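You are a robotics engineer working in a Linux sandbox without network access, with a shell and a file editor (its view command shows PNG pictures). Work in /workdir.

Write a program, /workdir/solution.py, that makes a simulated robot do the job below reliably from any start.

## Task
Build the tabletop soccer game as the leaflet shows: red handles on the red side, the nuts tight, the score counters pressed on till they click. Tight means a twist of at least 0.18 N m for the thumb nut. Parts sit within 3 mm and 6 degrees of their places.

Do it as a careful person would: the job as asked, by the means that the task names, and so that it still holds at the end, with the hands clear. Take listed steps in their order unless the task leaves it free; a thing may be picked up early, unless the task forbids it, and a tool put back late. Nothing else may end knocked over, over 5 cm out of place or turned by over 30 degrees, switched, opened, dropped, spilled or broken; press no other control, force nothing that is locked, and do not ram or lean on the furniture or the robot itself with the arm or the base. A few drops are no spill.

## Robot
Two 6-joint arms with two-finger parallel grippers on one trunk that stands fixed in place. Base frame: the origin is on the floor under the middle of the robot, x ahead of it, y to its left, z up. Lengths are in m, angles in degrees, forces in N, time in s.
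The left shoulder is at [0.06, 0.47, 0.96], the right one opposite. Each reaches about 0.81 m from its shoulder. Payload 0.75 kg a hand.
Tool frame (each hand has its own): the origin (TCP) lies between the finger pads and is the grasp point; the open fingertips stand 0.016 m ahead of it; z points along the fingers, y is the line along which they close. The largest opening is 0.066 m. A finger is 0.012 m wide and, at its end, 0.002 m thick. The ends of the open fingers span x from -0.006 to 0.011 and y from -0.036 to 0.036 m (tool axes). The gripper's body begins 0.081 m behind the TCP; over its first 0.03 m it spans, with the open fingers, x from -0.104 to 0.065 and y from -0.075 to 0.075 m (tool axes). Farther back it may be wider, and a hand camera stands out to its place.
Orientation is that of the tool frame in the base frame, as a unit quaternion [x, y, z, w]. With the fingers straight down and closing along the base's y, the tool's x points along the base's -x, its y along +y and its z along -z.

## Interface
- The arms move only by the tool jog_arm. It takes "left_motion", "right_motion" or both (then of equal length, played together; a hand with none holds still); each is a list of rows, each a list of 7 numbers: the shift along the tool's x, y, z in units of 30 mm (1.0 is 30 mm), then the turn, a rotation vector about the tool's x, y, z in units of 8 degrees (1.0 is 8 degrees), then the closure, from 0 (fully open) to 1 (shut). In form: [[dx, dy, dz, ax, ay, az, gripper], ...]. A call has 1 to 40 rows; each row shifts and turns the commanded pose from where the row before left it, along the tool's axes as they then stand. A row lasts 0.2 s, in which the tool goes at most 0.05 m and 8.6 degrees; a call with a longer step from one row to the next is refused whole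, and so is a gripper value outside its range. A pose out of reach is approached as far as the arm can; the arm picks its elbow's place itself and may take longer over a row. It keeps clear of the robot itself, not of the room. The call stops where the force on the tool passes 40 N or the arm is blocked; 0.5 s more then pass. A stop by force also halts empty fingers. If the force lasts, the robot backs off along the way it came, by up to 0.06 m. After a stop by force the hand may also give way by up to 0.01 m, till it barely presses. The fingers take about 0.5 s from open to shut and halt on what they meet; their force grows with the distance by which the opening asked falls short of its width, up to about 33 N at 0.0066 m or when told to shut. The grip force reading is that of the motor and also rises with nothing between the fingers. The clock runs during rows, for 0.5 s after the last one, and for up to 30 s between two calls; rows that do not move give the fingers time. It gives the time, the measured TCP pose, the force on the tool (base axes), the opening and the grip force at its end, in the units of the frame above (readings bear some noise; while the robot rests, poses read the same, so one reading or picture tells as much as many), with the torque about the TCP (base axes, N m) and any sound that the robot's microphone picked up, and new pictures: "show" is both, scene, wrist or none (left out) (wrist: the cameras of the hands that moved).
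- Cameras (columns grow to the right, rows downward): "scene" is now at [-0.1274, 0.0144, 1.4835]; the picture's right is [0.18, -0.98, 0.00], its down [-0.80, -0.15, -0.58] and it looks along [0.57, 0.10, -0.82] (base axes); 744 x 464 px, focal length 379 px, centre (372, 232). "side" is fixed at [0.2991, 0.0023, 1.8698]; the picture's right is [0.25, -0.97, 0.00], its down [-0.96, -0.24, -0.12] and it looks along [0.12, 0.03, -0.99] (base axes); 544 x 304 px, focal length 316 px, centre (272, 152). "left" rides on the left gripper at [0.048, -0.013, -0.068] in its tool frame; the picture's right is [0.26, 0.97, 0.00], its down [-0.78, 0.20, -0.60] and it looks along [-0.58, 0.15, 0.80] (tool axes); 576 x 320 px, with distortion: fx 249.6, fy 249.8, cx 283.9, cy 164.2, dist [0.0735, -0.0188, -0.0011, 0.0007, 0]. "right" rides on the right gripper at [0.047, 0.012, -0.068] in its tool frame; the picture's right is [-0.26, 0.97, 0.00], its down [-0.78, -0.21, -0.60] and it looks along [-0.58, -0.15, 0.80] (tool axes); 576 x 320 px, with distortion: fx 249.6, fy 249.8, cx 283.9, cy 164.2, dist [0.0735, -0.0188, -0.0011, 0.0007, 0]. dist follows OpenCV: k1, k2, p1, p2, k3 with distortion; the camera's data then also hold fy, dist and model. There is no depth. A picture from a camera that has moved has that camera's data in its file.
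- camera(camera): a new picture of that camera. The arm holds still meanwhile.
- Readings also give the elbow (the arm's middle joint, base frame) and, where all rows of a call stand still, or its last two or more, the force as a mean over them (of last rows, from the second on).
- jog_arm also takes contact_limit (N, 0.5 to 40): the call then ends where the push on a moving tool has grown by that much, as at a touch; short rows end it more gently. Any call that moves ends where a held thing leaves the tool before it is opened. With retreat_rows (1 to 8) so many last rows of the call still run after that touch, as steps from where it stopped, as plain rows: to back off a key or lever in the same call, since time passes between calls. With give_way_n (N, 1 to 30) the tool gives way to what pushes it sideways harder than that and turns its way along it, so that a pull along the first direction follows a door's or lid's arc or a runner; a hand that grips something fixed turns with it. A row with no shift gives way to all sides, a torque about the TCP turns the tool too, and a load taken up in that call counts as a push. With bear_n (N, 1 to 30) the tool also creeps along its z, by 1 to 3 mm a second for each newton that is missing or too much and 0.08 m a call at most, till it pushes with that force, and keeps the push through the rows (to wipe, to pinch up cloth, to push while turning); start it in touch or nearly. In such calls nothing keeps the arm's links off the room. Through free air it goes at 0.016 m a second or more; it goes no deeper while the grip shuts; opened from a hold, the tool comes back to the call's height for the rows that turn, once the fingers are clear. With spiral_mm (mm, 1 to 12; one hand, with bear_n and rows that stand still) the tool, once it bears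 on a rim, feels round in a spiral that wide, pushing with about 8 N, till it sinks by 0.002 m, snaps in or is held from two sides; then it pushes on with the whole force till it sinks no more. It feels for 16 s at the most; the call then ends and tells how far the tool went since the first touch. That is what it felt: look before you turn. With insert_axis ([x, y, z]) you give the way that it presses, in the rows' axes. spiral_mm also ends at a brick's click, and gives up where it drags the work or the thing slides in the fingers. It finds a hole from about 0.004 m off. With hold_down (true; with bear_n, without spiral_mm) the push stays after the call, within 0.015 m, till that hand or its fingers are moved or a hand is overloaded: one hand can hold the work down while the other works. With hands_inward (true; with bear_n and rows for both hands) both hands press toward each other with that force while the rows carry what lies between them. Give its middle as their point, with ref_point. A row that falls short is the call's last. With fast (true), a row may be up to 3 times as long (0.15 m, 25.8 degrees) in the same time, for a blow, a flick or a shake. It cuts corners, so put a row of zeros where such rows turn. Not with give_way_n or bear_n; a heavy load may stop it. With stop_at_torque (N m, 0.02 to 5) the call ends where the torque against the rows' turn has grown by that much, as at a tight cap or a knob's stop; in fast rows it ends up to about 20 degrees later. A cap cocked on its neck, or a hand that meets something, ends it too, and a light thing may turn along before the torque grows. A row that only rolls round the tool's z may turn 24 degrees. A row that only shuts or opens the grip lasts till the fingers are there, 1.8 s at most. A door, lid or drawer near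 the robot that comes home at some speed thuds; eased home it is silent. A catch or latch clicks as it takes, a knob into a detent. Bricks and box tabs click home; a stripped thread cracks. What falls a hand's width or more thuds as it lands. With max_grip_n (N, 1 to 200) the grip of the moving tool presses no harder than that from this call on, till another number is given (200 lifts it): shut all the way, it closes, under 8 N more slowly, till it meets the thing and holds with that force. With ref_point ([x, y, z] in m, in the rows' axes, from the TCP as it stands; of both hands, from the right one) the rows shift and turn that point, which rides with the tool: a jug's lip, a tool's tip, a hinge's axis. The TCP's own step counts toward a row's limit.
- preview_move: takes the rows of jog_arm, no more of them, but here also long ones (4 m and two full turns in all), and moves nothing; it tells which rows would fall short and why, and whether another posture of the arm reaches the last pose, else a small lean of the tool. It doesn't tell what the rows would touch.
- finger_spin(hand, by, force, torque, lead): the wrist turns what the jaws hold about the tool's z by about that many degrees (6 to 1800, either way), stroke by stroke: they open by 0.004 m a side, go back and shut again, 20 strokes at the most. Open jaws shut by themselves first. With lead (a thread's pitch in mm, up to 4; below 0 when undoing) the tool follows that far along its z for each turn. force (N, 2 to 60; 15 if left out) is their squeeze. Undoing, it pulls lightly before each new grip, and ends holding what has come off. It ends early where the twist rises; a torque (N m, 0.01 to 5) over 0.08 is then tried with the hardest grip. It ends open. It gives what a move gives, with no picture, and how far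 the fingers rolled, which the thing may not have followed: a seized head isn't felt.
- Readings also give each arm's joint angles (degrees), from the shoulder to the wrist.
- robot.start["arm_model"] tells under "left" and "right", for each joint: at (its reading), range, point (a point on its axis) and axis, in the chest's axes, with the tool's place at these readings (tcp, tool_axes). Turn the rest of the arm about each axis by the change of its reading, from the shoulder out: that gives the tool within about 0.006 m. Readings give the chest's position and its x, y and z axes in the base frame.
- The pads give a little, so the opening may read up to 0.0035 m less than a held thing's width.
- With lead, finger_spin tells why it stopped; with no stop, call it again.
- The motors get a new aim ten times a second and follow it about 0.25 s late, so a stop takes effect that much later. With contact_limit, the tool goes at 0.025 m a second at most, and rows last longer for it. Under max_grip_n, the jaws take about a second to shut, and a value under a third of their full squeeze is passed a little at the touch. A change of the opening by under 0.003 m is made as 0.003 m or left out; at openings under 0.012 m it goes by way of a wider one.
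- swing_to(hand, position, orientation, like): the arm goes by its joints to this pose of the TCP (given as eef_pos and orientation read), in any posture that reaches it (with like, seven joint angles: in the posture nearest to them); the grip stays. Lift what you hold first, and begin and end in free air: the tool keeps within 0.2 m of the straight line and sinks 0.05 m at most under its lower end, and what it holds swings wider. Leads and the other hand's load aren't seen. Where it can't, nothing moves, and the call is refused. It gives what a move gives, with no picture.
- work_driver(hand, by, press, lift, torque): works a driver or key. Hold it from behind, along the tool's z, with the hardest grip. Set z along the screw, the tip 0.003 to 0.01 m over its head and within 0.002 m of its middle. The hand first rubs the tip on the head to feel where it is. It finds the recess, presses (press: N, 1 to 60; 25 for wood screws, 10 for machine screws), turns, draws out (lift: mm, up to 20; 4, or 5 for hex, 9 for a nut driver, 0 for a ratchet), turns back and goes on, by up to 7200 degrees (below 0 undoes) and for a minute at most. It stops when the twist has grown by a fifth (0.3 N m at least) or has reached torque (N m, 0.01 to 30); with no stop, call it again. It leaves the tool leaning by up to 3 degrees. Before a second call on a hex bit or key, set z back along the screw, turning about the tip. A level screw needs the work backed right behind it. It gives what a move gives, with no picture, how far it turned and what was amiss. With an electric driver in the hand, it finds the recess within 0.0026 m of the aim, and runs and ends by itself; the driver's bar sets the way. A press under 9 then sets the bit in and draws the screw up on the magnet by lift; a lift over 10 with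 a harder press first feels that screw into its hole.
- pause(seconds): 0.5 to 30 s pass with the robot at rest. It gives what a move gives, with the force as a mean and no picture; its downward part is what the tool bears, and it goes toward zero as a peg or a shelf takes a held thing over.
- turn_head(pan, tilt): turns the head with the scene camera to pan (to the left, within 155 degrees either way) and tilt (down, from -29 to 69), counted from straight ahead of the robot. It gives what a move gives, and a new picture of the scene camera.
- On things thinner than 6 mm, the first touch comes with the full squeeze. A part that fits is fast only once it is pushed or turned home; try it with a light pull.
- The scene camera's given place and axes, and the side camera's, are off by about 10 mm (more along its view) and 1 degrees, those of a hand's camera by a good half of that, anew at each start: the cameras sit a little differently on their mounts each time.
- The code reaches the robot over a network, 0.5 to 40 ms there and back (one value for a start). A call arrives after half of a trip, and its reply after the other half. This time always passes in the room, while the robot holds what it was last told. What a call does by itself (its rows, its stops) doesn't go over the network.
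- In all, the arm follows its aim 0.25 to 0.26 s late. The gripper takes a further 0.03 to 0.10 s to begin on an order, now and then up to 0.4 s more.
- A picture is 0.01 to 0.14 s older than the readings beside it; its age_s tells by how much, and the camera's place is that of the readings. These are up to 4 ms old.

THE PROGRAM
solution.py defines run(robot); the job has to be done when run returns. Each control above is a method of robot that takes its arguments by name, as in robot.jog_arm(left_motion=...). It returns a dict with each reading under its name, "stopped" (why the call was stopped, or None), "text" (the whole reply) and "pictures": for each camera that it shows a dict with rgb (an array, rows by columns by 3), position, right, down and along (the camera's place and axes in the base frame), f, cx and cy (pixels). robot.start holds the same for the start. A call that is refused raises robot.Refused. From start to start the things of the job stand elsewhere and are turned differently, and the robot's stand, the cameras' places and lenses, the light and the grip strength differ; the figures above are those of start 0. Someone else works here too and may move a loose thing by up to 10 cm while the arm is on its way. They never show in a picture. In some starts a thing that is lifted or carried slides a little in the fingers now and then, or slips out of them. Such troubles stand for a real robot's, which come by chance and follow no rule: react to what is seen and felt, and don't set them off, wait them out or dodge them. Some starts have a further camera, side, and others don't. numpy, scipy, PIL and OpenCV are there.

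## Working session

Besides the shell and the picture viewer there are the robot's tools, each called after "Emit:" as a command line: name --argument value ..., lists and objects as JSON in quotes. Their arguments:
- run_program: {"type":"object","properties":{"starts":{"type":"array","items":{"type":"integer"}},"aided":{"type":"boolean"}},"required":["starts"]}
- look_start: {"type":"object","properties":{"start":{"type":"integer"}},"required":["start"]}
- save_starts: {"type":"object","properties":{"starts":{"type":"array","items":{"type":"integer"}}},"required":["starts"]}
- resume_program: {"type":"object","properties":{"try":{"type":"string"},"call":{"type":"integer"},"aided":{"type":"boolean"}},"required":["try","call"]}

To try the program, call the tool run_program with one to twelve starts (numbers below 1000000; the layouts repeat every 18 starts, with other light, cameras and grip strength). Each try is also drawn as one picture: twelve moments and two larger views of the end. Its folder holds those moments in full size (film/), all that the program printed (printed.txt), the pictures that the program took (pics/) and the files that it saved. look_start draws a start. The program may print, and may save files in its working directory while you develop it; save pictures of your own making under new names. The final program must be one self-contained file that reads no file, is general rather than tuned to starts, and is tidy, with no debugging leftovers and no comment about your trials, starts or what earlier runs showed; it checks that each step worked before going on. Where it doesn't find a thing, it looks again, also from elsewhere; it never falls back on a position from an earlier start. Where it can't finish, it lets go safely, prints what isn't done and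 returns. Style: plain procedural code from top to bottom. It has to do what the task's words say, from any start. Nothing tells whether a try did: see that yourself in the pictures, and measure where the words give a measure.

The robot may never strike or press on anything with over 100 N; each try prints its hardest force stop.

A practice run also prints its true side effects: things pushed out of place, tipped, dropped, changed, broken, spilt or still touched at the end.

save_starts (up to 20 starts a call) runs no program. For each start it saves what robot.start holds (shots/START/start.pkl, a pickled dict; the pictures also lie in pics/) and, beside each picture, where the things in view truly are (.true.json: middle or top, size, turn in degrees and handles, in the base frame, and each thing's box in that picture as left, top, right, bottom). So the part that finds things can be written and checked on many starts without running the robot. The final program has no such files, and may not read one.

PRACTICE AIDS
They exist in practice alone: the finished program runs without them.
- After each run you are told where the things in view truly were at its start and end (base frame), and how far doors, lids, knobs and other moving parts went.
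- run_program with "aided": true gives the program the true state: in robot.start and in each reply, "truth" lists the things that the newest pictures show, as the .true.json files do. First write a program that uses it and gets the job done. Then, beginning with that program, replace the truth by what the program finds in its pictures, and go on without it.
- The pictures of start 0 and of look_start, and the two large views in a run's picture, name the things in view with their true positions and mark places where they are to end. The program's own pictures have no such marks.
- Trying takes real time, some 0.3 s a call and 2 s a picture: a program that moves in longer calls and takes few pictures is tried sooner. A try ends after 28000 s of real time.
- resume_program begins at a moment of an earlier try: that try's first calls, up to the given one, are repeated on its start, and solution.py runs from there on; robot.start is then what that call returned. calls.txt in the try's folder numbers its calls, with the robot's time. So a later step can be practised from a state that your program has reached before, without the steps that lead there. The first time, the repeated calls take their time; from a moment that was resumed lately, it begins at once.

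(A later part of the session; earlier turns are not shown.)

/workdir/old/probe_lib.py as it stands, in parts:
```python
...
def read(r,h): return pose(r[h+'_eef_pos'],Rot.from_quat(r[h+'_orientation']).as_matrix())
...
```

View /workdir/v/v.png

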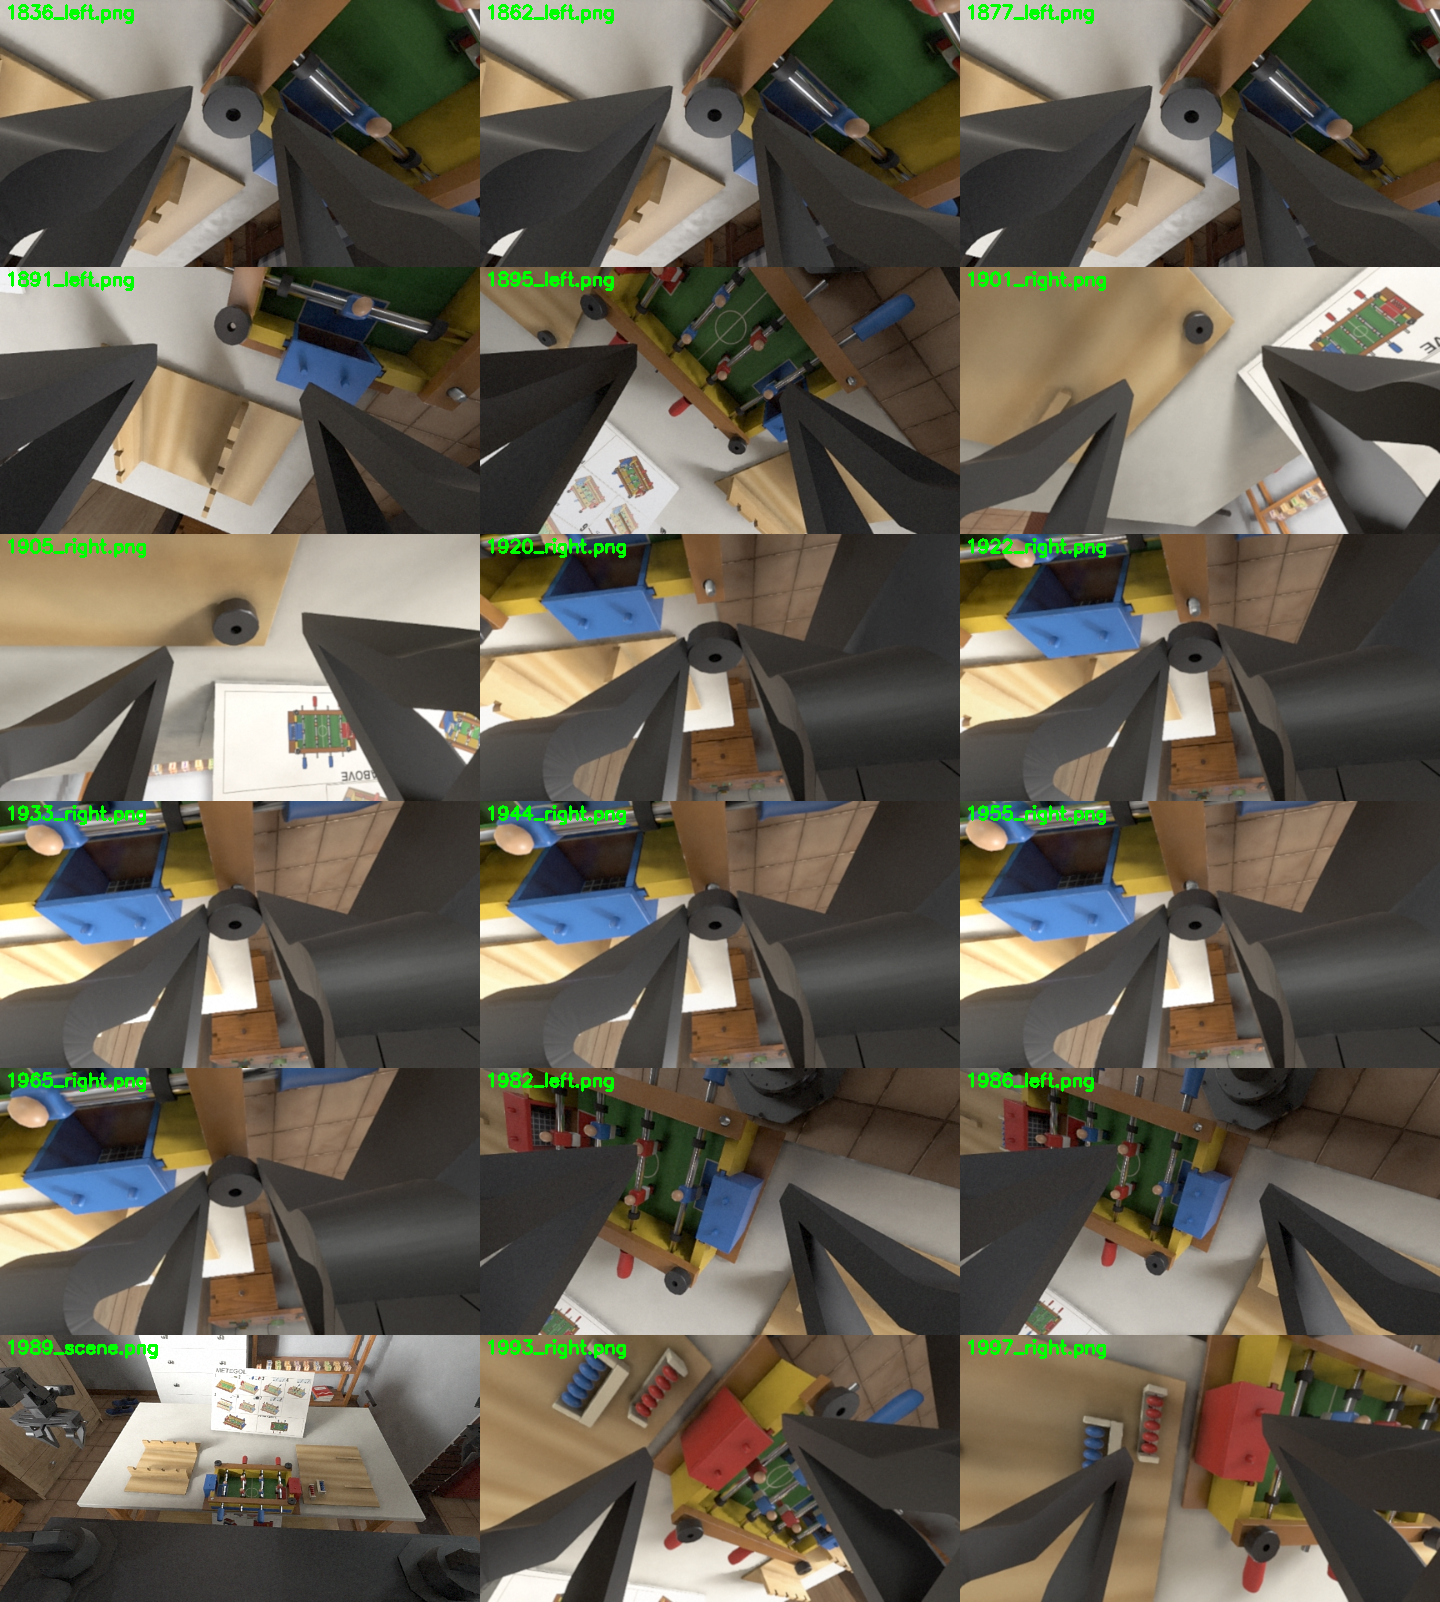

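```bash
cd /workdir && cat src/j_fitting.py; python - <<'E'
import cv2,numpy as np,glob,os
ims=[]
for n in (1922,1933,1944,1955,1965):
    f='runs/048_start152/pics/%d_right.png'%n
    im=cv2.imread(f)[40:200,200:380]; im=cv2.resize(im,None,fx=3,fy=3,interpolation=cv2.INTER_CUBIC); im=(255*(im/255.)**.7).astype(np.uint8)
    cv2.putText(im,os.path.basename(f),(5,18),0,.6,(0,255,0),2); ims.append(im)
    print(open(f[:-3]+'json').read()[:170])
while len(ims)%3: ims.append(0*ims[0])
cv2.imwrite('v/v.png',np.vstack([np.hstack(ims[i:i+3]) for i in range(0,len(ims),3)]))
E
```

```text
# ---------------------------------------------------------------- fitting parts

ENTRY = dict(goal=58 * MM, rod=16 * MM, rail=21 * MM, nut=9 * MM, counter=7 * MM)  # height over the seat at the first touch
RAIL_HOLE = np.array([125, 0, 0]) * MM
TIGHT, WRIST_FRICTION = 0.18, 0.04  # N m


def past_part(hand, view):
    """The view with a blank where the held part is."""
    arm, mask = ARMS[hand], np.zeros(view["hidden"].shape, np.uint8)
    for corners in arm["holds"]["model"]["corners"]:
        shade(view, mask, apply(inverse(arm["mount"]) @ arm["grip"], corners), 1)
    return dict(view, hidden=view["hidden"] | (cv2.dilate(mask, np.ones((7, 7))) > 0), layers={0: view["layers"][0]})


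def sight_fixture(view, thing, mm):
    """Measures the box or a goal in it, which may be `mm` off, in a picture from close above it."""
    T, score = measure(view, thing, thing["T"], np.diag([mm, mm, 0.5 * mm, 0.15 * mm, 0.15 * mm, 0.3 * mm]), blockers(others(thing)))
    print("  " + thing["kind"], round(score, 2), nudge_between(thing["T"], T).round(1))  # DEV
    keep(view, "box", [(thing, T)])  # DEV
    if score < least_score(thing) - 0.15:
        THINGS["box"]["checked"] = False
        raise RuntimeError("the %s isn't where it was" % thing["name"])
    place(thing, T)
    return T


def sight(hand, seat, mm):
    """Measures the held part, and the box or goal that takes it, in one picture. Gives the pose of the seat."""
    thing, view = ARMS[hand]["holds"], wrist_view(hand)
    if not look_in_hand(hand, view):
        raise RuntimeError("it has slipped in the fingers")
    view = past_part(hand, view)
    if thing["kind"] == "counter":
        goal = THINGS[thing["name"].replace("counter", "goal")]
        return sight_fixture(view, goal, mm) @ inverse(goal["seat"]) @ seat
    return sight_fixture(view, THINGS["box"], mm) @ seat


def line_up(hand, seat):
    """Holds the part over its seat and measures both. Gives the pose of the seat."""
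    entry = ENTRY[ARMS[hand]["holds"]["kind"]]
    travel(hand, tool_for(hand, raised(THINGS["box"]["T"] @ seat, entry + 0.045)))
    glide(hand, tool_for(hand, raised(sight(hand, seat, 3), entry + 0.02)))
    return sight(hand, seat, 1.5)


def enter(hand, seat, depth, play, lead=np.zeros(3), sounding=False):
    """Lowers the part's point `lead` by `depth` mm into its seat, where it has so many mm of play along and across the box.
    Where it stands up on the rim, it is tried again beside the spots that failed. Gives the pose of the seat.
    A picture may be some mm off along its line of sight. With `sounding`, touches on the rim show by how much: two, if it is much.
    The first is made well to the side of that line, where the part can't go in, however low it seems to land."""
    T, entry, axes = line_up(hand, seat), ENTRY[ARMS[hand]["holds"]["kind"]], THINGS["box"]["T"][:3, :3]
    ray = (tool_for(hand, T) @ ARMS[hand]["mount"] - T)[:3, 3] @ axes
    spots = np.mgrid[-4:4.1:0.25, -4:4.1:0.25, :1].reshape(3, -1).T
    sideways = np.cross(UP, ray) / length(ray[:2])
    spot, landings, bias, stray, leeway = 3.5 * sounding * sideways, [], np.zeros(3), np.zeros(3), 3 * sounding
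    for _ in range(20):
        rim = tool_for(hand, pose(axes @ (spot + bias - stray) * MM) @ raised(T, entry))
        settle(hand, raised(rim, (3 + leeway) * MM), 0.8)
        feel(hand, rim[2, 3] - (depth + 2 + 2 * (sounding and not landings)) * MM, first=4)
        stray[:2] += 0.3 * ((apply(held_pose(hand), lead) - apply(T, lead)) @ axes / MM - spot - bias)[:2]
        T = sight(hand, seat, 1)
        landings.append((apply(held_pose(hand), lead) - apply(raised(T, entry), lead)) @ axes / MM)
        if sounding:
            *lower, highest = sorted(landed[2] for landed in landings)
            rim_met = np.abs(np.dot(landings, sideways)).max() > 2.6
            bias = ray / ray[2] * np.clip(highest, -6 if rim_met else -1.5, min(max([0.8] + lower) + 0.7, 6))
            leeway = np.clip(highest - bias[2], 0, 3)
        landed = landings[-1] - bias
        print("  try", spot[:2].round(1), "landed", landed.round(1), "bias", bias.round(1), nudge_between(T, held_pose(hand))[3:].round(1))  # DEV
        if -landed[2] > depth - 1.5 * (not sounding and length(landed[:2] / play) < 0.7):
            return T
        hope = np.exp(-length(spots) / 0.6)
        for landed in landings - bias:
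            hope *= 1 + (9 if -landed[2] > depth else -0.85) * np.exp(-0.5 * np.square((spots - landed)[:, :2] / play).sum(1))
        spot = spots[cv2.GaussianBlur(hope.reshape(33, 33), (0, 0), 2.5).argmax()]
        relax(hand)
        glide(hand, raised(tool_pose(hand), (3 - min(landed[2], 0)) * MM))
    raise RuntimeError("it doesn't go in")


def push_home(hand, T):
    """Lowers a part that has entered its seat as far as it goes, and lets go of it."""
    feel(hand, tool_for(hand, T)[2, 3] - 5 * MM, give=3.5, step=3)
    print("  home", nudge_between(T, held_pose(hand)).round(1))  # DEV
    let_go(hand, T)


def fit_goal(hand, seat):
    push_home(hand, enter(hand, seat, 4.5, (0.45, 0.9)))


def centre_rod(hand, seat):
    """Slides and turns the gripped rod in its slots till its players stand in the middle, and lets go of it."""
    for _ in range(5):
        T = sight(hand, seat, 1.5)
        miss = nudge_between(raised(T, 1.5 * MM), held_pose(hand))
        print("  centre", miss.round(1))  # DEV
        if length(miss[:2]) < 1.2 and miss[2] < 2.5 and length(miss[3:]) < 6:
            break
        glide(hand, tool_for(hand, raised(T, 1.5 * MM)), 4 * MM, free=False)
    let_go(hand, T)


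def fit_rod(hand, seat):
    enter(hand, seat, 7, (2, 9))
    centre_rod(hand, seat)


def fit_rail(hand, seat):
    """The hole between the fingers goes over its stud first. Then the far end is lowered."""
    def tipped(lift):
        return pose(RAIL_HOLE) @ turn("y", lift / 250 / DEG) @ pose(-RAIL_HOLE)

    T = enter(hand, seat @ tipped(12), 4.5, (0.8, 0.8), RAIL_HOLE) @ inverse(tipped(12))
    drift = (apply(held_pose(hand), RAIL_HOLE) - apply(T, RAIL_HOLE)) * [0.5, 0.5, 0]
    glide(hand, tool_for(hand, pose(drift) @ raised(T, ENTRY["rail"] - 7 * MM) @ tipped(-1)), free=False)
    push_home(hand, sight(hand, seat, 1))


def drop_rail_end(rail, seat):
    """One end of the rail lies on top of its stud. The fingers close on it there, which centres it, and let it drop."""
    box = THINGS["box"]
    high = max(apply(rail["T"], [RAIL_HOLE, -RAIL_HOLE]), key=lambda hole: hole[2])
    end = np.sign(apply(inverse(box["T"]), high)[0]) * RAIL_HOLE / MM + (0, 0, 27)
    grasps = np.array([G for G, *_ in fan(end, Y, -Z, range(-30, 31, 10), 20, 3)])
    hand, tool = hover_for(rail, box["T"] @ seat @ grasps, 0.02)
    set_opening(hand, 0.044)
    tool = inverse(box["T"]) @ tool
    tool = sight_fixture(wrist_view(hand), box, 2) @ tool
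    settle(hand, tool)
    set_opening(hand, 0)
    set_opening(hand, 0.034)
    rail.update(T=box["T"] @ seat, checked=False)
    lift(hand)


def stroke_for(hand, T, grasp):
    """The tool's poses along the longest clockwise turn that the arm can give a nut that stands at T."""
    tools = pose(T[:3, 3]) @ turn("z", np.arange(360, -360, -3.9)) @ grasp
    bounds = np.flatnonzero(np.diff(np.r_[0, strain(hand, tools) < 0.85, 0])).reshape(-1, 2)
    first, last = max(bounds, key=lambda pair: pair[1] - pair[0], default=(0, 0))
    spare = max(last - first - 80, 0) // 2
    return tools[first + spare:last - spare][:80]


def twist(hand):
    """The clockwise torque that the wrist gives, less its own friction."""
    return -np.dot(STATE["reply"][hand + "_wrist_torque"], read_pose(hand)[:3, 2]) - WRIST_FRICTION


def give_stroke(hand, tools):
    """Turns the gripped nut, bearing lightly on it, until the twist rises. The first steps are short, and go on
    while the nut resists. Gives the twist that it has borne twice in those steps."""
    relax(hand)
    path = joints_for(hand, raised(tools, -1.2 * MM)) - joints_for(hand, tools[0]) + read_joints(hand)
    twists, borne = [], 0.0
    for k in range(1, min(9, len(path))):
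        follow({hand: path[k:k + 1]}, rest=False, free=False)
        twists.append(twist(hand))
        borne = sorted([0.0] + twists)[-2]
        if borne > 1.5 * TIGHT or (k > 2 and max(twists[-3:]) < TIGHT / 2):
            break
    for q in path[len(twists) + 2:][::-4][::-1] if borne < TIGHT else ():
        follow({hand: [q]}, rest=False, free=False)
        twists.append(twist(hand))
        if twists[-1] - min(twists[-3:]) > 0.1 or length((arm_pose(hand, q) - read_pose(hand))[:2, 3]) > 4.5 * MM:
            break
    print("    stroke", len(tools), "borne %.2f" % borne, *(np.array(twists) * 100).round().astype(int), "|", opening(hand), nudge_between(arm_pose(hand, ARMS[hand]["planned"]), read_pose(hand)).round(1))  # DEV
    relax(hand)
    return borne


def fit_nut(hand, seat):
    """Sets the nut on its stud, with the camera facing the box, and gives it a first turn."""
    box, nut = THINGS["box"], ARMS[hand]["holds"]
    tools = stroke_for(hand, box["T"] @ seat, inverse(ARMS[hand]["grip"]))
    if len(tools):
        starts = tools[:max(len(tools) - 16, 1)]
        facing = starts[:, :3, 0] @ box["T"][:3, :3] @ seat[:3, 3] / length(seat[:2, 3])
        tools = tools[np.argmax(facing - 2 * np.minimum(strain(hand, raised(starts, 0.05)), 2)):]
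        seat = seat @ turn("z", yaw_of(tools[0] @ ARMS[hand]["grip"]) - yaw_of(box["T"] @ seat))
    enter(hand, seat, 1.8, (0.6, 0.6), sounding=True)
    relax(hand)
    T = held_pose(hand)
    ARMS[hand]["holds"] = None
    nut.update(T=T, facing=0.2 * UP)
    tools = pose(T[:3, 3]) @ turn("z", -3.9 * np.arange(len(tools))) @ pose(-T[:3, 3]) @ tool_pose(hand)
    tools = tools[np.logical_and.accumulate(np.isfinite(strain(hand, tools)))]
    if len(tools):
        give_stroke(hand, tools)
    set_opening(hand, 0.038)
    lift(hand)


def screw_down(nut, seat):
    """Runs the nut down its stud stroke by stroke, until it has borne more twist than is asked for in two grips running."""
    options = [(hand, lean, len(stroke_for(hand, nut["T"], nut_grasp(lean)))) for hand in HANDS for lean in range(0, 31, 5)]
    hand, lean, steps = max(options, key=lambda option: min(option[2], 60) - 0.7 * option[1] - 100 * (option[2] < 14)
                            - length(middle_of(nut) - shoulder(option[0])))
    if steps < 8:
        raise RuntimeError("its stud is out of reach")
    park(other_hand(hand))
    set_opening(hand, 0.038)
    travel(hand, raised(stroke_for(hand, nut["T"], nut_grasp(lean))[0], 0.025))
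    turned, heights, twists = 0, [], [0, 0, 0]
    while not nut["fast"] and len(heights) < 45:
        view = wrist_view(hand)
        T, score = measure(view, nut, nut["T"], np.diag([2, 2, 1, 1, 1, 0.01]), (), (1, 2))
        keep(view, "spin", [(nut, T)])  # DEV
        print("  nut", hand, lean, round(score, 2), show(T))  # DEV
        nut["T"], tools = T, stroke_for(hand, T, nut_grasp(lean))
        if score < least_score(nut) - 0.25 or len(tools) < 6:
            raise RuntimeError("it isn't where it was")
        heights.append((T - THINGS["box"]["T"] @ seat)[2, 3] / MM)
        if turned > 1200 and heights[-1] > max(2.5, heights[1] - turned / 900 + 0.5):
            nut["idles"] = True
            raise RuntimeError("it doesn't take the thread")
        settle(hand, tools[0], 1.2)
        shut_on(hand, NUT_WIDTH)
        twists.append(give_stroke(hand, tools))
        nut["fast"] = min(twists[-2:]) > 1.15 * TIGHT or min(twists[-4:]) > TIGHT
        set_opening(hand, 0.038)
        reached = length(joints_for(hand, tools) - read_joints(hand)).argmin()
        turned += 3.9 * reached
        if not nut["fast"]:
            way_back = np.vstack([tool_pose(hand)[None], tools[:reached + 1:4][::-1]])
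            follow({hand: joints_for(hand, raised(way_back, 10 * MM))}, rest=False, free=False)
    lift(hand)


def press(hand, counter, step):
    """Pushes down on the counter, harder and harder, until it is heard to click. False if it slides off sideways instead."""
    start, held = tool_pose(hand), True
    ARMS[hand]["planned"] = read_joints(hand)
    try:
        for down in np.arange(step, 40, step):
            if held and "snap" not in STATE["heard"] and STATE["reply"][hand + "_ft_force"][2] < 36:
                follow({hand: [joints_for(hand, raised(start, -down * MM))]}, rest=False, free=False)
                held = length((tool_pose(hand) - start)[:2, 3]) < 4 * MM
                print("    press", down, STATE["reply"][hand + "_ft_force"], ((tool_pose(hand) - start)[:3, 3] / MM).round(1))  # DEV
    except RuntimeError:
        regain_aim(hand)
    counter["fast"] = "snap" in STATE["heard"]
    return held or counter["fast"]


def fit_counter(hand, seat):
    STATE["heard"] = ""
    T = enter(hand, seat, 2.2, (0.6, 0.6), sounding=True)
    if not press(hand, ARMS[hand]["holds"], 2):
        raise RuntimeError("it isn't on its pegs")
    let_go(hand, T)


def press_on(counter):
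    """Presses a counter that stands on its pegs home from above, with the fingertips astride its beads."""
    hand, tool = hover_for(counter, counter["T"] @ np.array([G for G, *_ in fan((0, 0, 26.5), X, -Z, range(-20, 21, 5), 0, 0)]), 0)
    set_opening(hand, 0.006)
    settle(hand, raised(tool, 4 * MM))
    STATE["heard"] = ""
    press(hand, counter, 4)
    relax(hand)
    lift(hand)


FITTERS = dict(goal=fit_goal, rod=fit_rod, rail=fit_rail, nut=fit_nut, counter=fit_counter)
{"position": [0.2832, 0.0604, 0.9203], "right": [-0.9846, 0.1552, 0.0806], "down": [0.1605, 0.6191, 0.7688], "along": [0.0694, 0.7698, -0.6345], "f": 249.6, "cx": 283.9, 
{"position": [0.2849, 0.0604, 0.9021], "right": [-0.9839, 0.1563, 0.0865], "down": [0.1656, 0.6166, 0.7697], "along": [0.067, 0.7716, -0.6326], "f": 249.6, "cx": 283.9, "
{"position": [0.2817, 0.061, 0.9011], "right": [-0.9835, 0.1578, 0.0891], "down": [0.1679, 0.6099, 0.7745], "along": [0.0679, 0.7766, -0.6263], "f": 249.6, "cx": 283.9, "
{"position": [0.2814, 0.061, 0.8994], "right": [-0.9844, 0.1472, 0.0964], "down": [0.1658, 0.5925, 0.7884], "along": [0.0589, 0.7921, -0.6077], "f": 249.6, "cx": 283.9, "
{"position": [0.2797, 0.0586, 0.897], "right": [-0.9845, 0.1487, 0.0936], "down": [0.1649, 0.5983, 0.7841], "along": [0.0606, 0.7874, -0.6135], "f": 249.6, "cx": 283.9, "
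```

View /workdir/v/v.png

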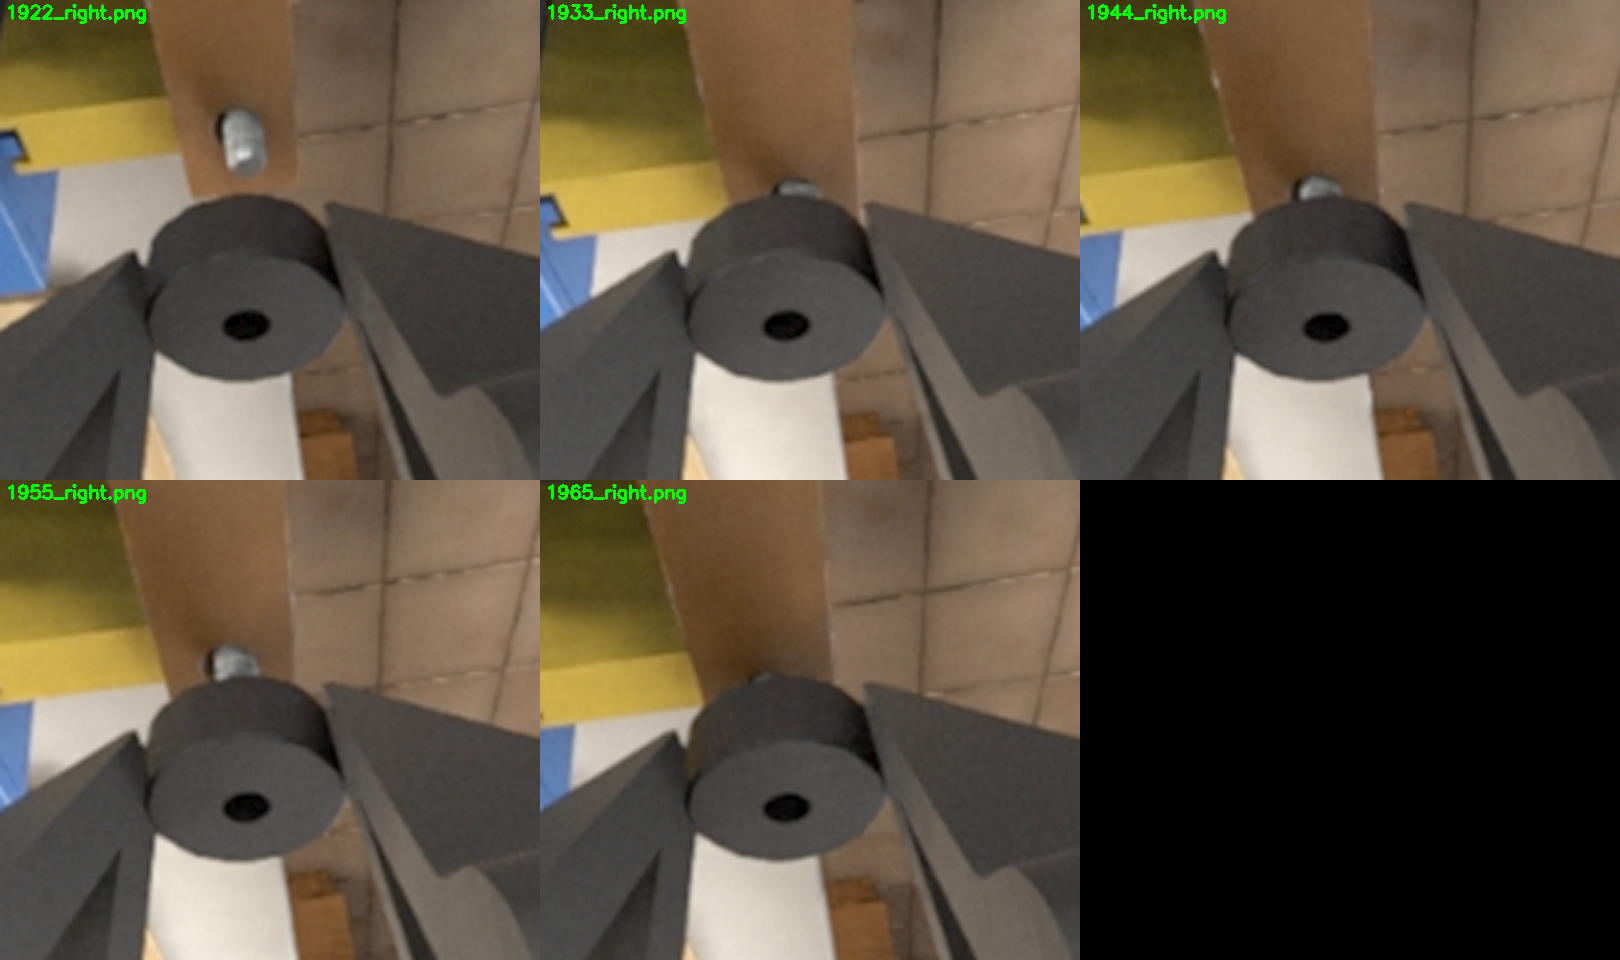

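```bash
cd /workdir && cat t_rod.py; cat dev.py | head -60; sed -n 1,400p src/e_seeing.py
```

```text
from dev import *
import json
class R: start={}
restore(R,'runs/046_start105/ck_stock.pkl')
def pic(p):
    d=json.load(open(p+'.json')); d['rgb']=cv2.imread(p+'.png')[:,:,::-1].copy(); return view_of(d)
v=pic('runs/045_start105/pics/1026_scene'); v['T']=STATE['head camera']; v['white']=white_of([v])
for t in THINGS.values(): t['T']=None
STATE.pop('blue end')
survey(v,[THINGS['box']]); print(show(THINGS['box']['T']))
for n in ('red goal','blue goal','red keeper rod','blue keeper rod','blue striker rod'):
    t=THINGS[n]; t.update(fitted=True,seat=seats_of(t)[0]); t['T']=THINGS['box']['T']@t['seat']
survey(v,[THINGS['rack'],THINGS['board']]); print(show(THINGS['rack']['T']))
rod=THINGS['red striker rod']; f0=STATE['front']
for d in (0,0.1):
    STATE['front']=f0-d; t0=time.time()
    r=find(v,rod); print(d,[(show(T),round(f,2),apply(T,rod['anchor']).round(3)) for T,f in r[:3]],time.time()-t0)
STATE['front']=f0
cv2.imwrite('v/v.png',draw(v,[(rod['model'],r[0][0]),(THINGS['rack']['model'],THINGS['rack']['T'])],k=4,flip=False,crop='auto'))
rod['T']=r[0][0]; STATE['letdowns']=[]
hop=plan_hop(rod); print(hop['hand'],hop['cost'],hop['taking'],hop['last'])
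import glob,pickle,sys,time,os
from util import up,grid
for _f in sorted(glob.glob('/workdir/src/*.py')): exec(compile(open(_f).read(),_f,'exec'))
exec(open('/workdir/probe2.py').read())
if 'TABLE' not in globals(): TABLE=.74
def loadrun(run):
    L=pickle.load(open(glob.glob(f'/workdir/runs/{run:03d}_*/log.pkl')[0],'rb'))
    return L,lambda i:view_of(L[i][4]['pictures'][L[i][1]])
def draw(v,items,k=3,flip=True,crop=None,gamma=1,blockers=()):
    im=cv2.resize((255*(v['rgb'][:,:,::-1]/255)**gamma).astype(np.uint8),None,fx=k,fy=k,interpolation=cv2.INTER_CUBIC)
    eye=inverse(v['T']); allp=[]
    for m,T in items:
        p,n,_,_=outline(v,m,eye@T,[(a,eye@b) for a,b in blockers],4000)
        if not len(p): continue
        uv=project(v,apply(eye@T,p)); allp.append(uv)
        for p in (uv+.5)*k-.5: cv2.circle(im,tuple(int(x*16) for x in p),10,(255,0,255),-1,cv2.LINE_AA,4)
    if crop=='auto':
        uv=np.vstack(allp); a=np.maximum(uv.min(0)-15,0).astype(int); b=(uv.max(0)+15).astype(int)
        im=im[int(a[1]*k):int(b[1]*k),int(a[0]*k):int(b[0]*k)]; crop=None
    if flip: im=im[::-1,::-1].copy()
    if crop: im=im[int(crop[1]*k):int(crop[3]*k),int(crop[0]*k):int(crop[2]*k)].copy()
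    return im.copy()
def fitto(im,w,h):
    s=min(w/im.shape[1],h/im.shape[0]); return cv2.resize(im,None,fx=s,fy=s,interpolation=cv2.INTER_AREA if s<1 else cv2.INTER_CUBIC)
def readpose(r,h): return pose(r[h+'_eef_pos'],Rotation.from_quat(r[h+'_orientation']).as_matrix())
def jointsof(r,h): return np.array(r[h+'_joint angles'])[[0,1,3,4,5,6]]*([1]*6 if h=='right' else [-1,1,1,-1,1,-1])
def wedge(w,s,back=-55):
    k=(16-back)/36
    return np.array([[-5,0,16],[5,0,16],[-5,1.53,16],[5,1.53,16]]+[[x,y,back] for x in (-5-12.4*k,5+7.5*k) for y in (3.45*k,1.53+15.77*k)])*[1,s,1]+[0,s*w*500,0]
def hidefingers(v,G,w,grow=5):
    m=np.zeros(v['hidden'].shape,np.uint8)
    for s in (1,-1):
        cv2.fillConvexPoly(m,cv2.convexHull(project(v,apply(inverse(G),wedge(w,s)*MM)).round().astype(np.int32)),1)
    v['hidden']=v['hidden']|(cv2.dilate(m,np.ones((grow,grow)))>0)
def world(i):
    s,t=pickle.load(open('/workdir/cache/w%d.pkl'%i,'rb')); list_things(); STATE.clear(); STATE.update(s)
    for n in t: THINGS[n]['T']=t[n]
    a=pickle.load(open('/workdir/runs/012_start0/ck_cal.pkl','rb'))[0]
    for h in HANDS: ARMS[h]=a[h]
def topview(k=1):
    H=heights_of(others()); im=cv2.applyColorMap((ramp(H,TABLE,TABLE+.09)**.6*255).astype(np.uint8),cv2.COLORMAP_VIRIDIS)
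    im[cells_of(np.array([STATE['front'],0]))[0]]=255
    return im
def topfinish(im): return im[40:330,130:770][::-1,::-1].copy()
def toppoly(im,pts,c): i,j=cells_of(pts); cv2.polylines(im,[np.c_[j,i].astype(np.int32)],True,c,1)


# ---------------------------------------------------------------- finding things

TABLE_RIM = 12 * MM
LEAST_FIT = dict(box=0.4, tray=0.45, goal=0.52, rod=0.3, rail=0.45, counter=0.33, nut=0.43)  # in the head's camera
LEAST_SCORE = dict(box=1.05, tray=0.9, goal=1.2, rod=1.0, rail=1.2, counter=1.0, nut=1.36)   # in a hand's camera
FACES = dict(goal=(0, "z"), nut=(2, "x"))  # the axis that tells the part's front, and that of the half turn which reverses it


def nearest_blur(pixels):
    return min((1, 2, 4, 8), key=lambda blur: abs(np.log(blur / pixels)))


def without_others(view, thing):
    """The view with blanks for the other loose things, and for whatever has the thing's colour on the fixed ones."""
    blank = np.zeros(view["hidden"].shape, np.uint8)
    for other in fixtures(thing) + loose(thing):
        for colour, corners in zip(other["model"]["colours"], other["model"]["corners"]):
            if other["kind"] != "tray" or thing["kind"] == "tray":
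                shade(view, blank, apply(inverse(view["T"]) @ other["T"], corners), int(colour == thing["colour"] or not is_fixture(other)))
    layers(view, 1)
    return dict(view, hidden=view["hidden"] | (blank > 0), layers={0: view["layers"][0]})


def guesses(view, thing, spots):
    """Rough poses at which the thing might rest with its anchor over one of the spots, best first."""
    eye, grain = inverse(view["T"]), thing["grain"] * MM
    hiding = [(other["model"], eye @ other["T"]) for other in fixtures(thing)]
    distance = np.median(apply(eye, spots)[:, 2])
    blur = nearest_blur(0.7 * grain * view["K"][0, 0] / distance)
    coloured = layers(view, blur)[thing["colour"]]
    if thing["kind"] == "tray":
        coloured = cv2.dilate(coloured, np.ones((6 * blur, 6 * blur)))
    found = []
    for rank, rest in enumerate(thing["rests"]):
        anchor = apply(rest, thing["anchor"])
        seeds = spots + UP * anchor[2]
        seeds = seeds[at_pixels(coloured, project(view, apply(eye, seeds))) > 64]
        seeds = seeds[in_sight(view, apply(eye, seeds + UP * 3 * MM), hiding if thing["kind"] != "tray" else ())]
        radius = length(apply(rest, thing["corners"])[:, :2] - anchor[:2]).max()
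        count = int(np.ceil(30 * DEG * radius / (1.5 * grain)))
        fine_turns = (np.arange(count) - (count - 1) / 2) * 30 / count
        regions = np.floor(seeds[:, :2] / (0.3 * distance)) @ [1, 1000]
        for region in np.unique(regions):
            group = seeds[regions == region]
            for yaw in [0] if thing["kind"] == "nut" and abs(rest[2, 2]) > 0.99 else range(0, 360, 30):
                about = turn("z", yaw) @ shift(*-anchor) @ rest
                pattern = template(view, thing["model"], eye @ pose(group.mean(0)) @ about, most=50)
                if pattern is not None:
                    poses = (pose(group)[:, None] @ turn("z", fine_turns) @ about).reshape(-1, 4, 4)
                    fit = rating(view, pattern, eye @ poses, blur) - (middle_of(thing, poses)[:, 0] < STATE["front"] - TABLE_RIM)
                    found.append((fit.max(), poses[fit.argmax()], 0.03 * (rank > 0)))
    return [(T, handicap) for _, T, handicap in sorted(found, key=lambda item: item[2] - item[0])]


def find(view, thing, near=None, within=0.04):
    """Poses at which the thing fits the picture, anywhere on the table or near a point, each with its fit; the best first."""
    grain, eye = thing["grain"] * MM, inverse(view["T"])
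    nearest = STATE["front"] - 0.1 * (thing["kind"] == "rod")  # a rod's handle may stand out over the table's edge
    spots = np.mgrid[nearest:STATE["front"] + 0.44:grain, STATE["right"] + 0.03:STATE["left"] - 0.03:grain, :1].reshape(3, -1).T
    spots[:, 2] = heights_of(fixtures(thing))[cells_of(spots)]
    if near is not None:
        spots = spots[length((spots - near)[:, :2]) < within]
    spots = spots[in_sight(view, apply(eye, spots + UP * 0.02), ())]
    if not len(spots):
        return []
    view = without_others(view, thing)
    tried, found = [], []
    for T, handicap in guesses(view, thing, spots):
        outline_points = apply(T, thing["corners"])
        if len(tried) < 8 and all(np.abs(outline_points - before).max() > 2.5 * grain for before in tried):
            tried.append(outline_points)
            spread = doubt(thing, T, 0.7 * thing["grain"])
            spread[2] *= min(1, 0.2 / (view["T"][2, 3] - TABLE))
            T, fit = search(view, thing["model"], T, spread, blockers(fixtures(thing)), tries=300)
            found.append((T, fit - handicap))
    found.sort(key=lambda item: -item[1])
    if thing["kind"] == "box" and found and found[0][1] > 0:
        T, fit = found[0]
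        ends = [T, T @ turn("z", 180)]
        found = [(max(ends, key=lambda T: T[:3, 0] @ STATE["blue end"] if "blue end" in STATE else match(view, thing["model"], T, (), 1500)), fit)]
    return found


def match(view, model, T, hiding, most=400):
    """How well the solid at T fits the picture."""
    eye = inverse(view["T"])
    pattern = template(view, model, eye @ T, [(m, eye @ B) for m, B in hiding], most)
    return 0.0 if pattern is None else float(rating(view, pattern, (eye @ T)[None], 1)[0])


def nut_signs(view, thing, T):
    """More evidence for a nut at T. Its top may gleam pale round the dark bore.
    A shadow may pass for a nut that is seen edge on, or that reaches into the table."""
    if thing["kind"] != "nut":
        return 0.0
    C, rings = inverse(view["T"]) @ T, np.array([lathe([(z, 0), (z, 6.5)], sides=8) for z in (0, 15)]) * MM
    rgb = between_pixels(view["rgb"], project(view, apply(C, rings)))
    gleam = ramp((rgb[:, 8:].min((1, 2)) - rgb[:, 0].max(1)).max(), 15, 50)
    edge_on = ramp(abs(C[:3, 2] @ C[:3, 3]) / length(C[:3, 3]), 0.45, 0.2)
    return 0.22 * gleam - 0.15 * edge_on - ramp(TABLE - apply(T, thing["corners"])[:, 2].min(), 4 * MM, 24 * MM)


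def measure(view, thing, T, spread, hiding, widths=(0.6, 1, 1, 1, 1.5, 2, 3)):
    """The thing's pose near T by a close picture, and a score: the fit plus the share of its edges that are met."""
    model, random, results = thing["model"], np.random.default_rng(0), []
    for width in (0, *widths):
        wider = spread * max(width, 1)
        start = search(view, model, nudged(T, 0.6 * width * spread @ random.standard_normal(6)), wider, hiding)[0] if width else T
        found, met, _ = refine([view], model, start, wider, hiding, expected=T)
        score, surprise = match(view, model, found, hiding) + met, length(np.linalg.solve(spread, nudge_between(T, found)))
        score += nut_signs(view, thing, found)
        results.append((score - 0.02 * surprise, found, score))
    return max(results, key=lambda result: result[0])[1:]


def least_score(thing):
    """What a close picture has to score. The bar sinks for a thing that keeps being missed."""
    return LEAST_SCORE[thing["kind"]] - 0.04 * min(thing["misses"], 5)


def sample_points(thing, T):
    marks = thing["model"]["p"]
    return apply(T, marks[np.linspace(0, len(marks) - 1, 24).astype(int)])


def share_shown(view, thing, T):
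    """The share of the thing at T that the picture shows from near enough."""
    eye = inverse(view["T"])
    points = apply(eye, sample_points(thing, T))
    hiding = [(other["model"], eye @ other["T"]) for other in others(thing) if thing["kind"] not in ("box", "tray")]
    return np.mean(in_sight(view, points, hiding) & (length(points) < 0.3 + length(thing["corners"] - thing["middle"]).max()))


def is_another(view, thing, T):
    """Whether what is seen at T is rather another part of the same kind."""
    for other in THINGS.values():
        if other is not thing and other["kind"] == thing["kind"] and other["colour"] == thing["colour"]:
            if other["checked"] and other["T"] is not None and length(middle_of(other) - middle_of(thing, T)) < 0.013:
                return True
            if thing["kind"] == "rod" and match(view, other["model"], T, ()) > match(view, thing["model"], T, ()) + 0.03:
                return True
    return False


def way_round(view, thing, T, score):
    """A goal that is turned round, or a nut upside down, looks much the same, so the pictures' votes on that are added up.
    Gives the likelier of the two poses and its score."""
    if thing["kind"] not in FACES or score < least_score(thing) - 0.25:
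        return T, score
    face, axis = FACES[thing["kind"]]
    twin = T @ pose(thing["anchor"]) @ turn(axis, 180) @ pose(-thing["anchor"])
    twin, twin_score = measure(view, thing, twin, doubt(thing, twin, 2), blockers(others(thing)), (1,))
    vote = score - nut_signs(view, thing, T) - twin_score + nut_signs(view, thing, twin)
    facing = thing["facing"] + vote * T[:3, face]
    thing["facing"] = facing * min(1, 0.2 / (length(facing) + 1e-9))
    if abs(score - twin_score) < 0.1 or facing @ T[:3, face] < 0: print("    way round", thing["name"], round(score, 2), round(twin_score, 2), facing @ T[:3, face] >= 0)  # DEV
    return (T, score) if facing @ T[:3, face] >= 0 else (twin, twin_score)


def recognise(view, thing, near, within):
    """Measures the thing where it was, or else searches the close picture round a point. Notes it if it is there; gives the score."""
    hiding, results = blockers(others(thing)), [(None, 0.0)]
    enough = 0.25 if is_fixture(thing) else 0.6

    def consider(T, mm, widths):
        spread = doubt(thing, T, mm)
        if is_fixture(thing):
            T, spread = levelled(T), np.diag([mm, mm, 1, 0.3, 0.3, 0.3 * mm])
        T, score = measure(view, thing, T, spread, hiding, widths)
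        if not is_another(view, thing, T):
            results.append((T, score * ramp(share_shown(view, thing, T), 0, enough)))

    if thing["T"] is not None:
        consider(thing["T"], 2 if thing["checked"] else 5, (1, 2))
    if results[-1][1] < least_score(thing) + (0.1 if thing["checked"] else 0.3 if thing["kind"] == "box" else 9):
        if thing["kind"] == "tray" and thing["T"] is not None:
            consider(thing["T"] @ turn("z", 180), 5, (1, 2))
        else:
            for T, _ in find(view, thing, near, within):
                consider(T, 2, (1,))
        if thing["kind"] == "rod" and THINGS["box"]["T"] is not None:
            T = THINGS["box"]["T"] @ seats_of(thing)[0]
            if length((apply(T, thing["anchor"]) - near)[:2]) < within:
                consider(T, 5, (1, 2))
    T, score = max(results, key=lambda result: result[1])
    if thing["kind"] == "nut" and not thing["fast"] and -0.35 < score - least_score(thing) < 0.1:
        for yaw in range(0, 360, 60):
            consider(pose(middle_of(thing, T)) @ turn("z", yaw) @ turn("y", 35) @ pose(-thing["middle"]), 2, (1,))
    T, score = way_round(view, thing, *max(results, key=lambda result: result[1]))
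    if thing["kind"] == "nut" and thing["checked"] and T is not None and length(middle_of(thing, T) - middle_of(thing)) < 5 * MM:
        score += 0.12
    if score > least_score(thing):
        if not thing["checked"] or length(middle_of(thing, T) - middle_of(thing)) > 0.005: print("    seen", thing["name"], round(score, 2), show(T), "" if thing["T"] is None else ((middle_of(thing, T) - middle_of(thing)) / MM).round())  # DEV
        place(thing, T)
        thing["checked"] = True
    return score


def forget(thing):
    if thing["T"] is not None: print("    forget", thing["name"], show(thing["T"]))  # DEV
    place(thing, None)
    thing["checked"] = False


def take_in(view, *but):
    """Brings what is known up to date with a close picture: things that it should show, and things that are missing."""
    centre = on_plane(view, [view["K"][0, 2], 100], TABLE)
    for thing in THINGS.values():
        if thing["fitted"] or any(thing is other for other in but):
            continue
        if thing["T"] is not None and share_shown(view, thing, thing["T"]) > (0.3 if is_fixture(thing) else 0.7):
            score = recognise(view, thing, apply(thing["T"], thing["anchor"]), 0.035)
            if score < least_score(thing) - 0.25:
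                thing["checked"] = False
                if not is_fixture(thing):
                    forget(thing)
        if thing["T"] is None:
            recognise(view, thing, centre, 0.18)


def find_table(view):
    """Notes the table's near and side edges, where the bright top gives way to the dark below."""
    spots = np.moveaxis(np.mgrid[0.1:0.7:2 * MM, -0.9:1.1:2 * MM, TABLE:TABLE + 1], 0, -1)[:, :, 0]
    grey = between_pixels(view["rgb"], project(view, apply(inverse(view["T"]), spots))).min(2)
    ahead = np.median(grey[:, 275:700], 1)
    front = np.argmax((ahead[10:] - ahead[:-10])[:190]) + 5
    across = np.median(grey[front + 10:front + 110], 0)
    rise = across[10:] - across[:-10]
    STATE.update(front=spots[front, 0, 0] + TABLE_RIM, right=spots[0, np.argmax(rise[:330]) + 5, 1],
                 left=spots[0, np.argmin(rise[700:]) + 705, 1])


def scene_view():
    """A new picture of the head's camera, which stays aimed at the table."""
    view = view_of(STATE["robot"].camera(camera="scene")["pictures"]["scene"])
    view["T"] = STATE.get("head camera", view["T"])
    view["white"] = white_of([view])
    return view


def correct_head_camera(view):
    """Corrects the given pose of the head's camera by the box, whose pose the hands' cameras have measured."""
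    box = THINGS["box"]
    spread = np.diag([8, 8, 8, 0.8, 0.8, 0.8])
    spread[:3, 3:] = np.cross(np.eye(3), box["T"][:3, 3] - view["T"][:3, 3]).T * 0.8 * DEG / MM
    seen, _ = (find(view, box, box["T"][:3, 3], 0.07) or [(box["T"], 0)])[0]
    seen, _ = search(view, box["model"], pose(seen[:3, 3], box["T"][:3, :3]), spread / 4)
    seen, _, _ = refine([view], box["model"], seen, spread, expected=box["T"])
    STATE["head camera"] = view["T"] = box["T"] @ inverse(seen) @ view["T"]


def survey(view, things):
    """Searches a picture of the whole table for these things."""
    for thing in things:
        forget(thing)
        for T, fit in find(view, thing)[:1]:
            if fit > LEAST_FIT[thing["kind"]]:
                place(thing, levelled(T) if is_fixture(thing) else T)
```

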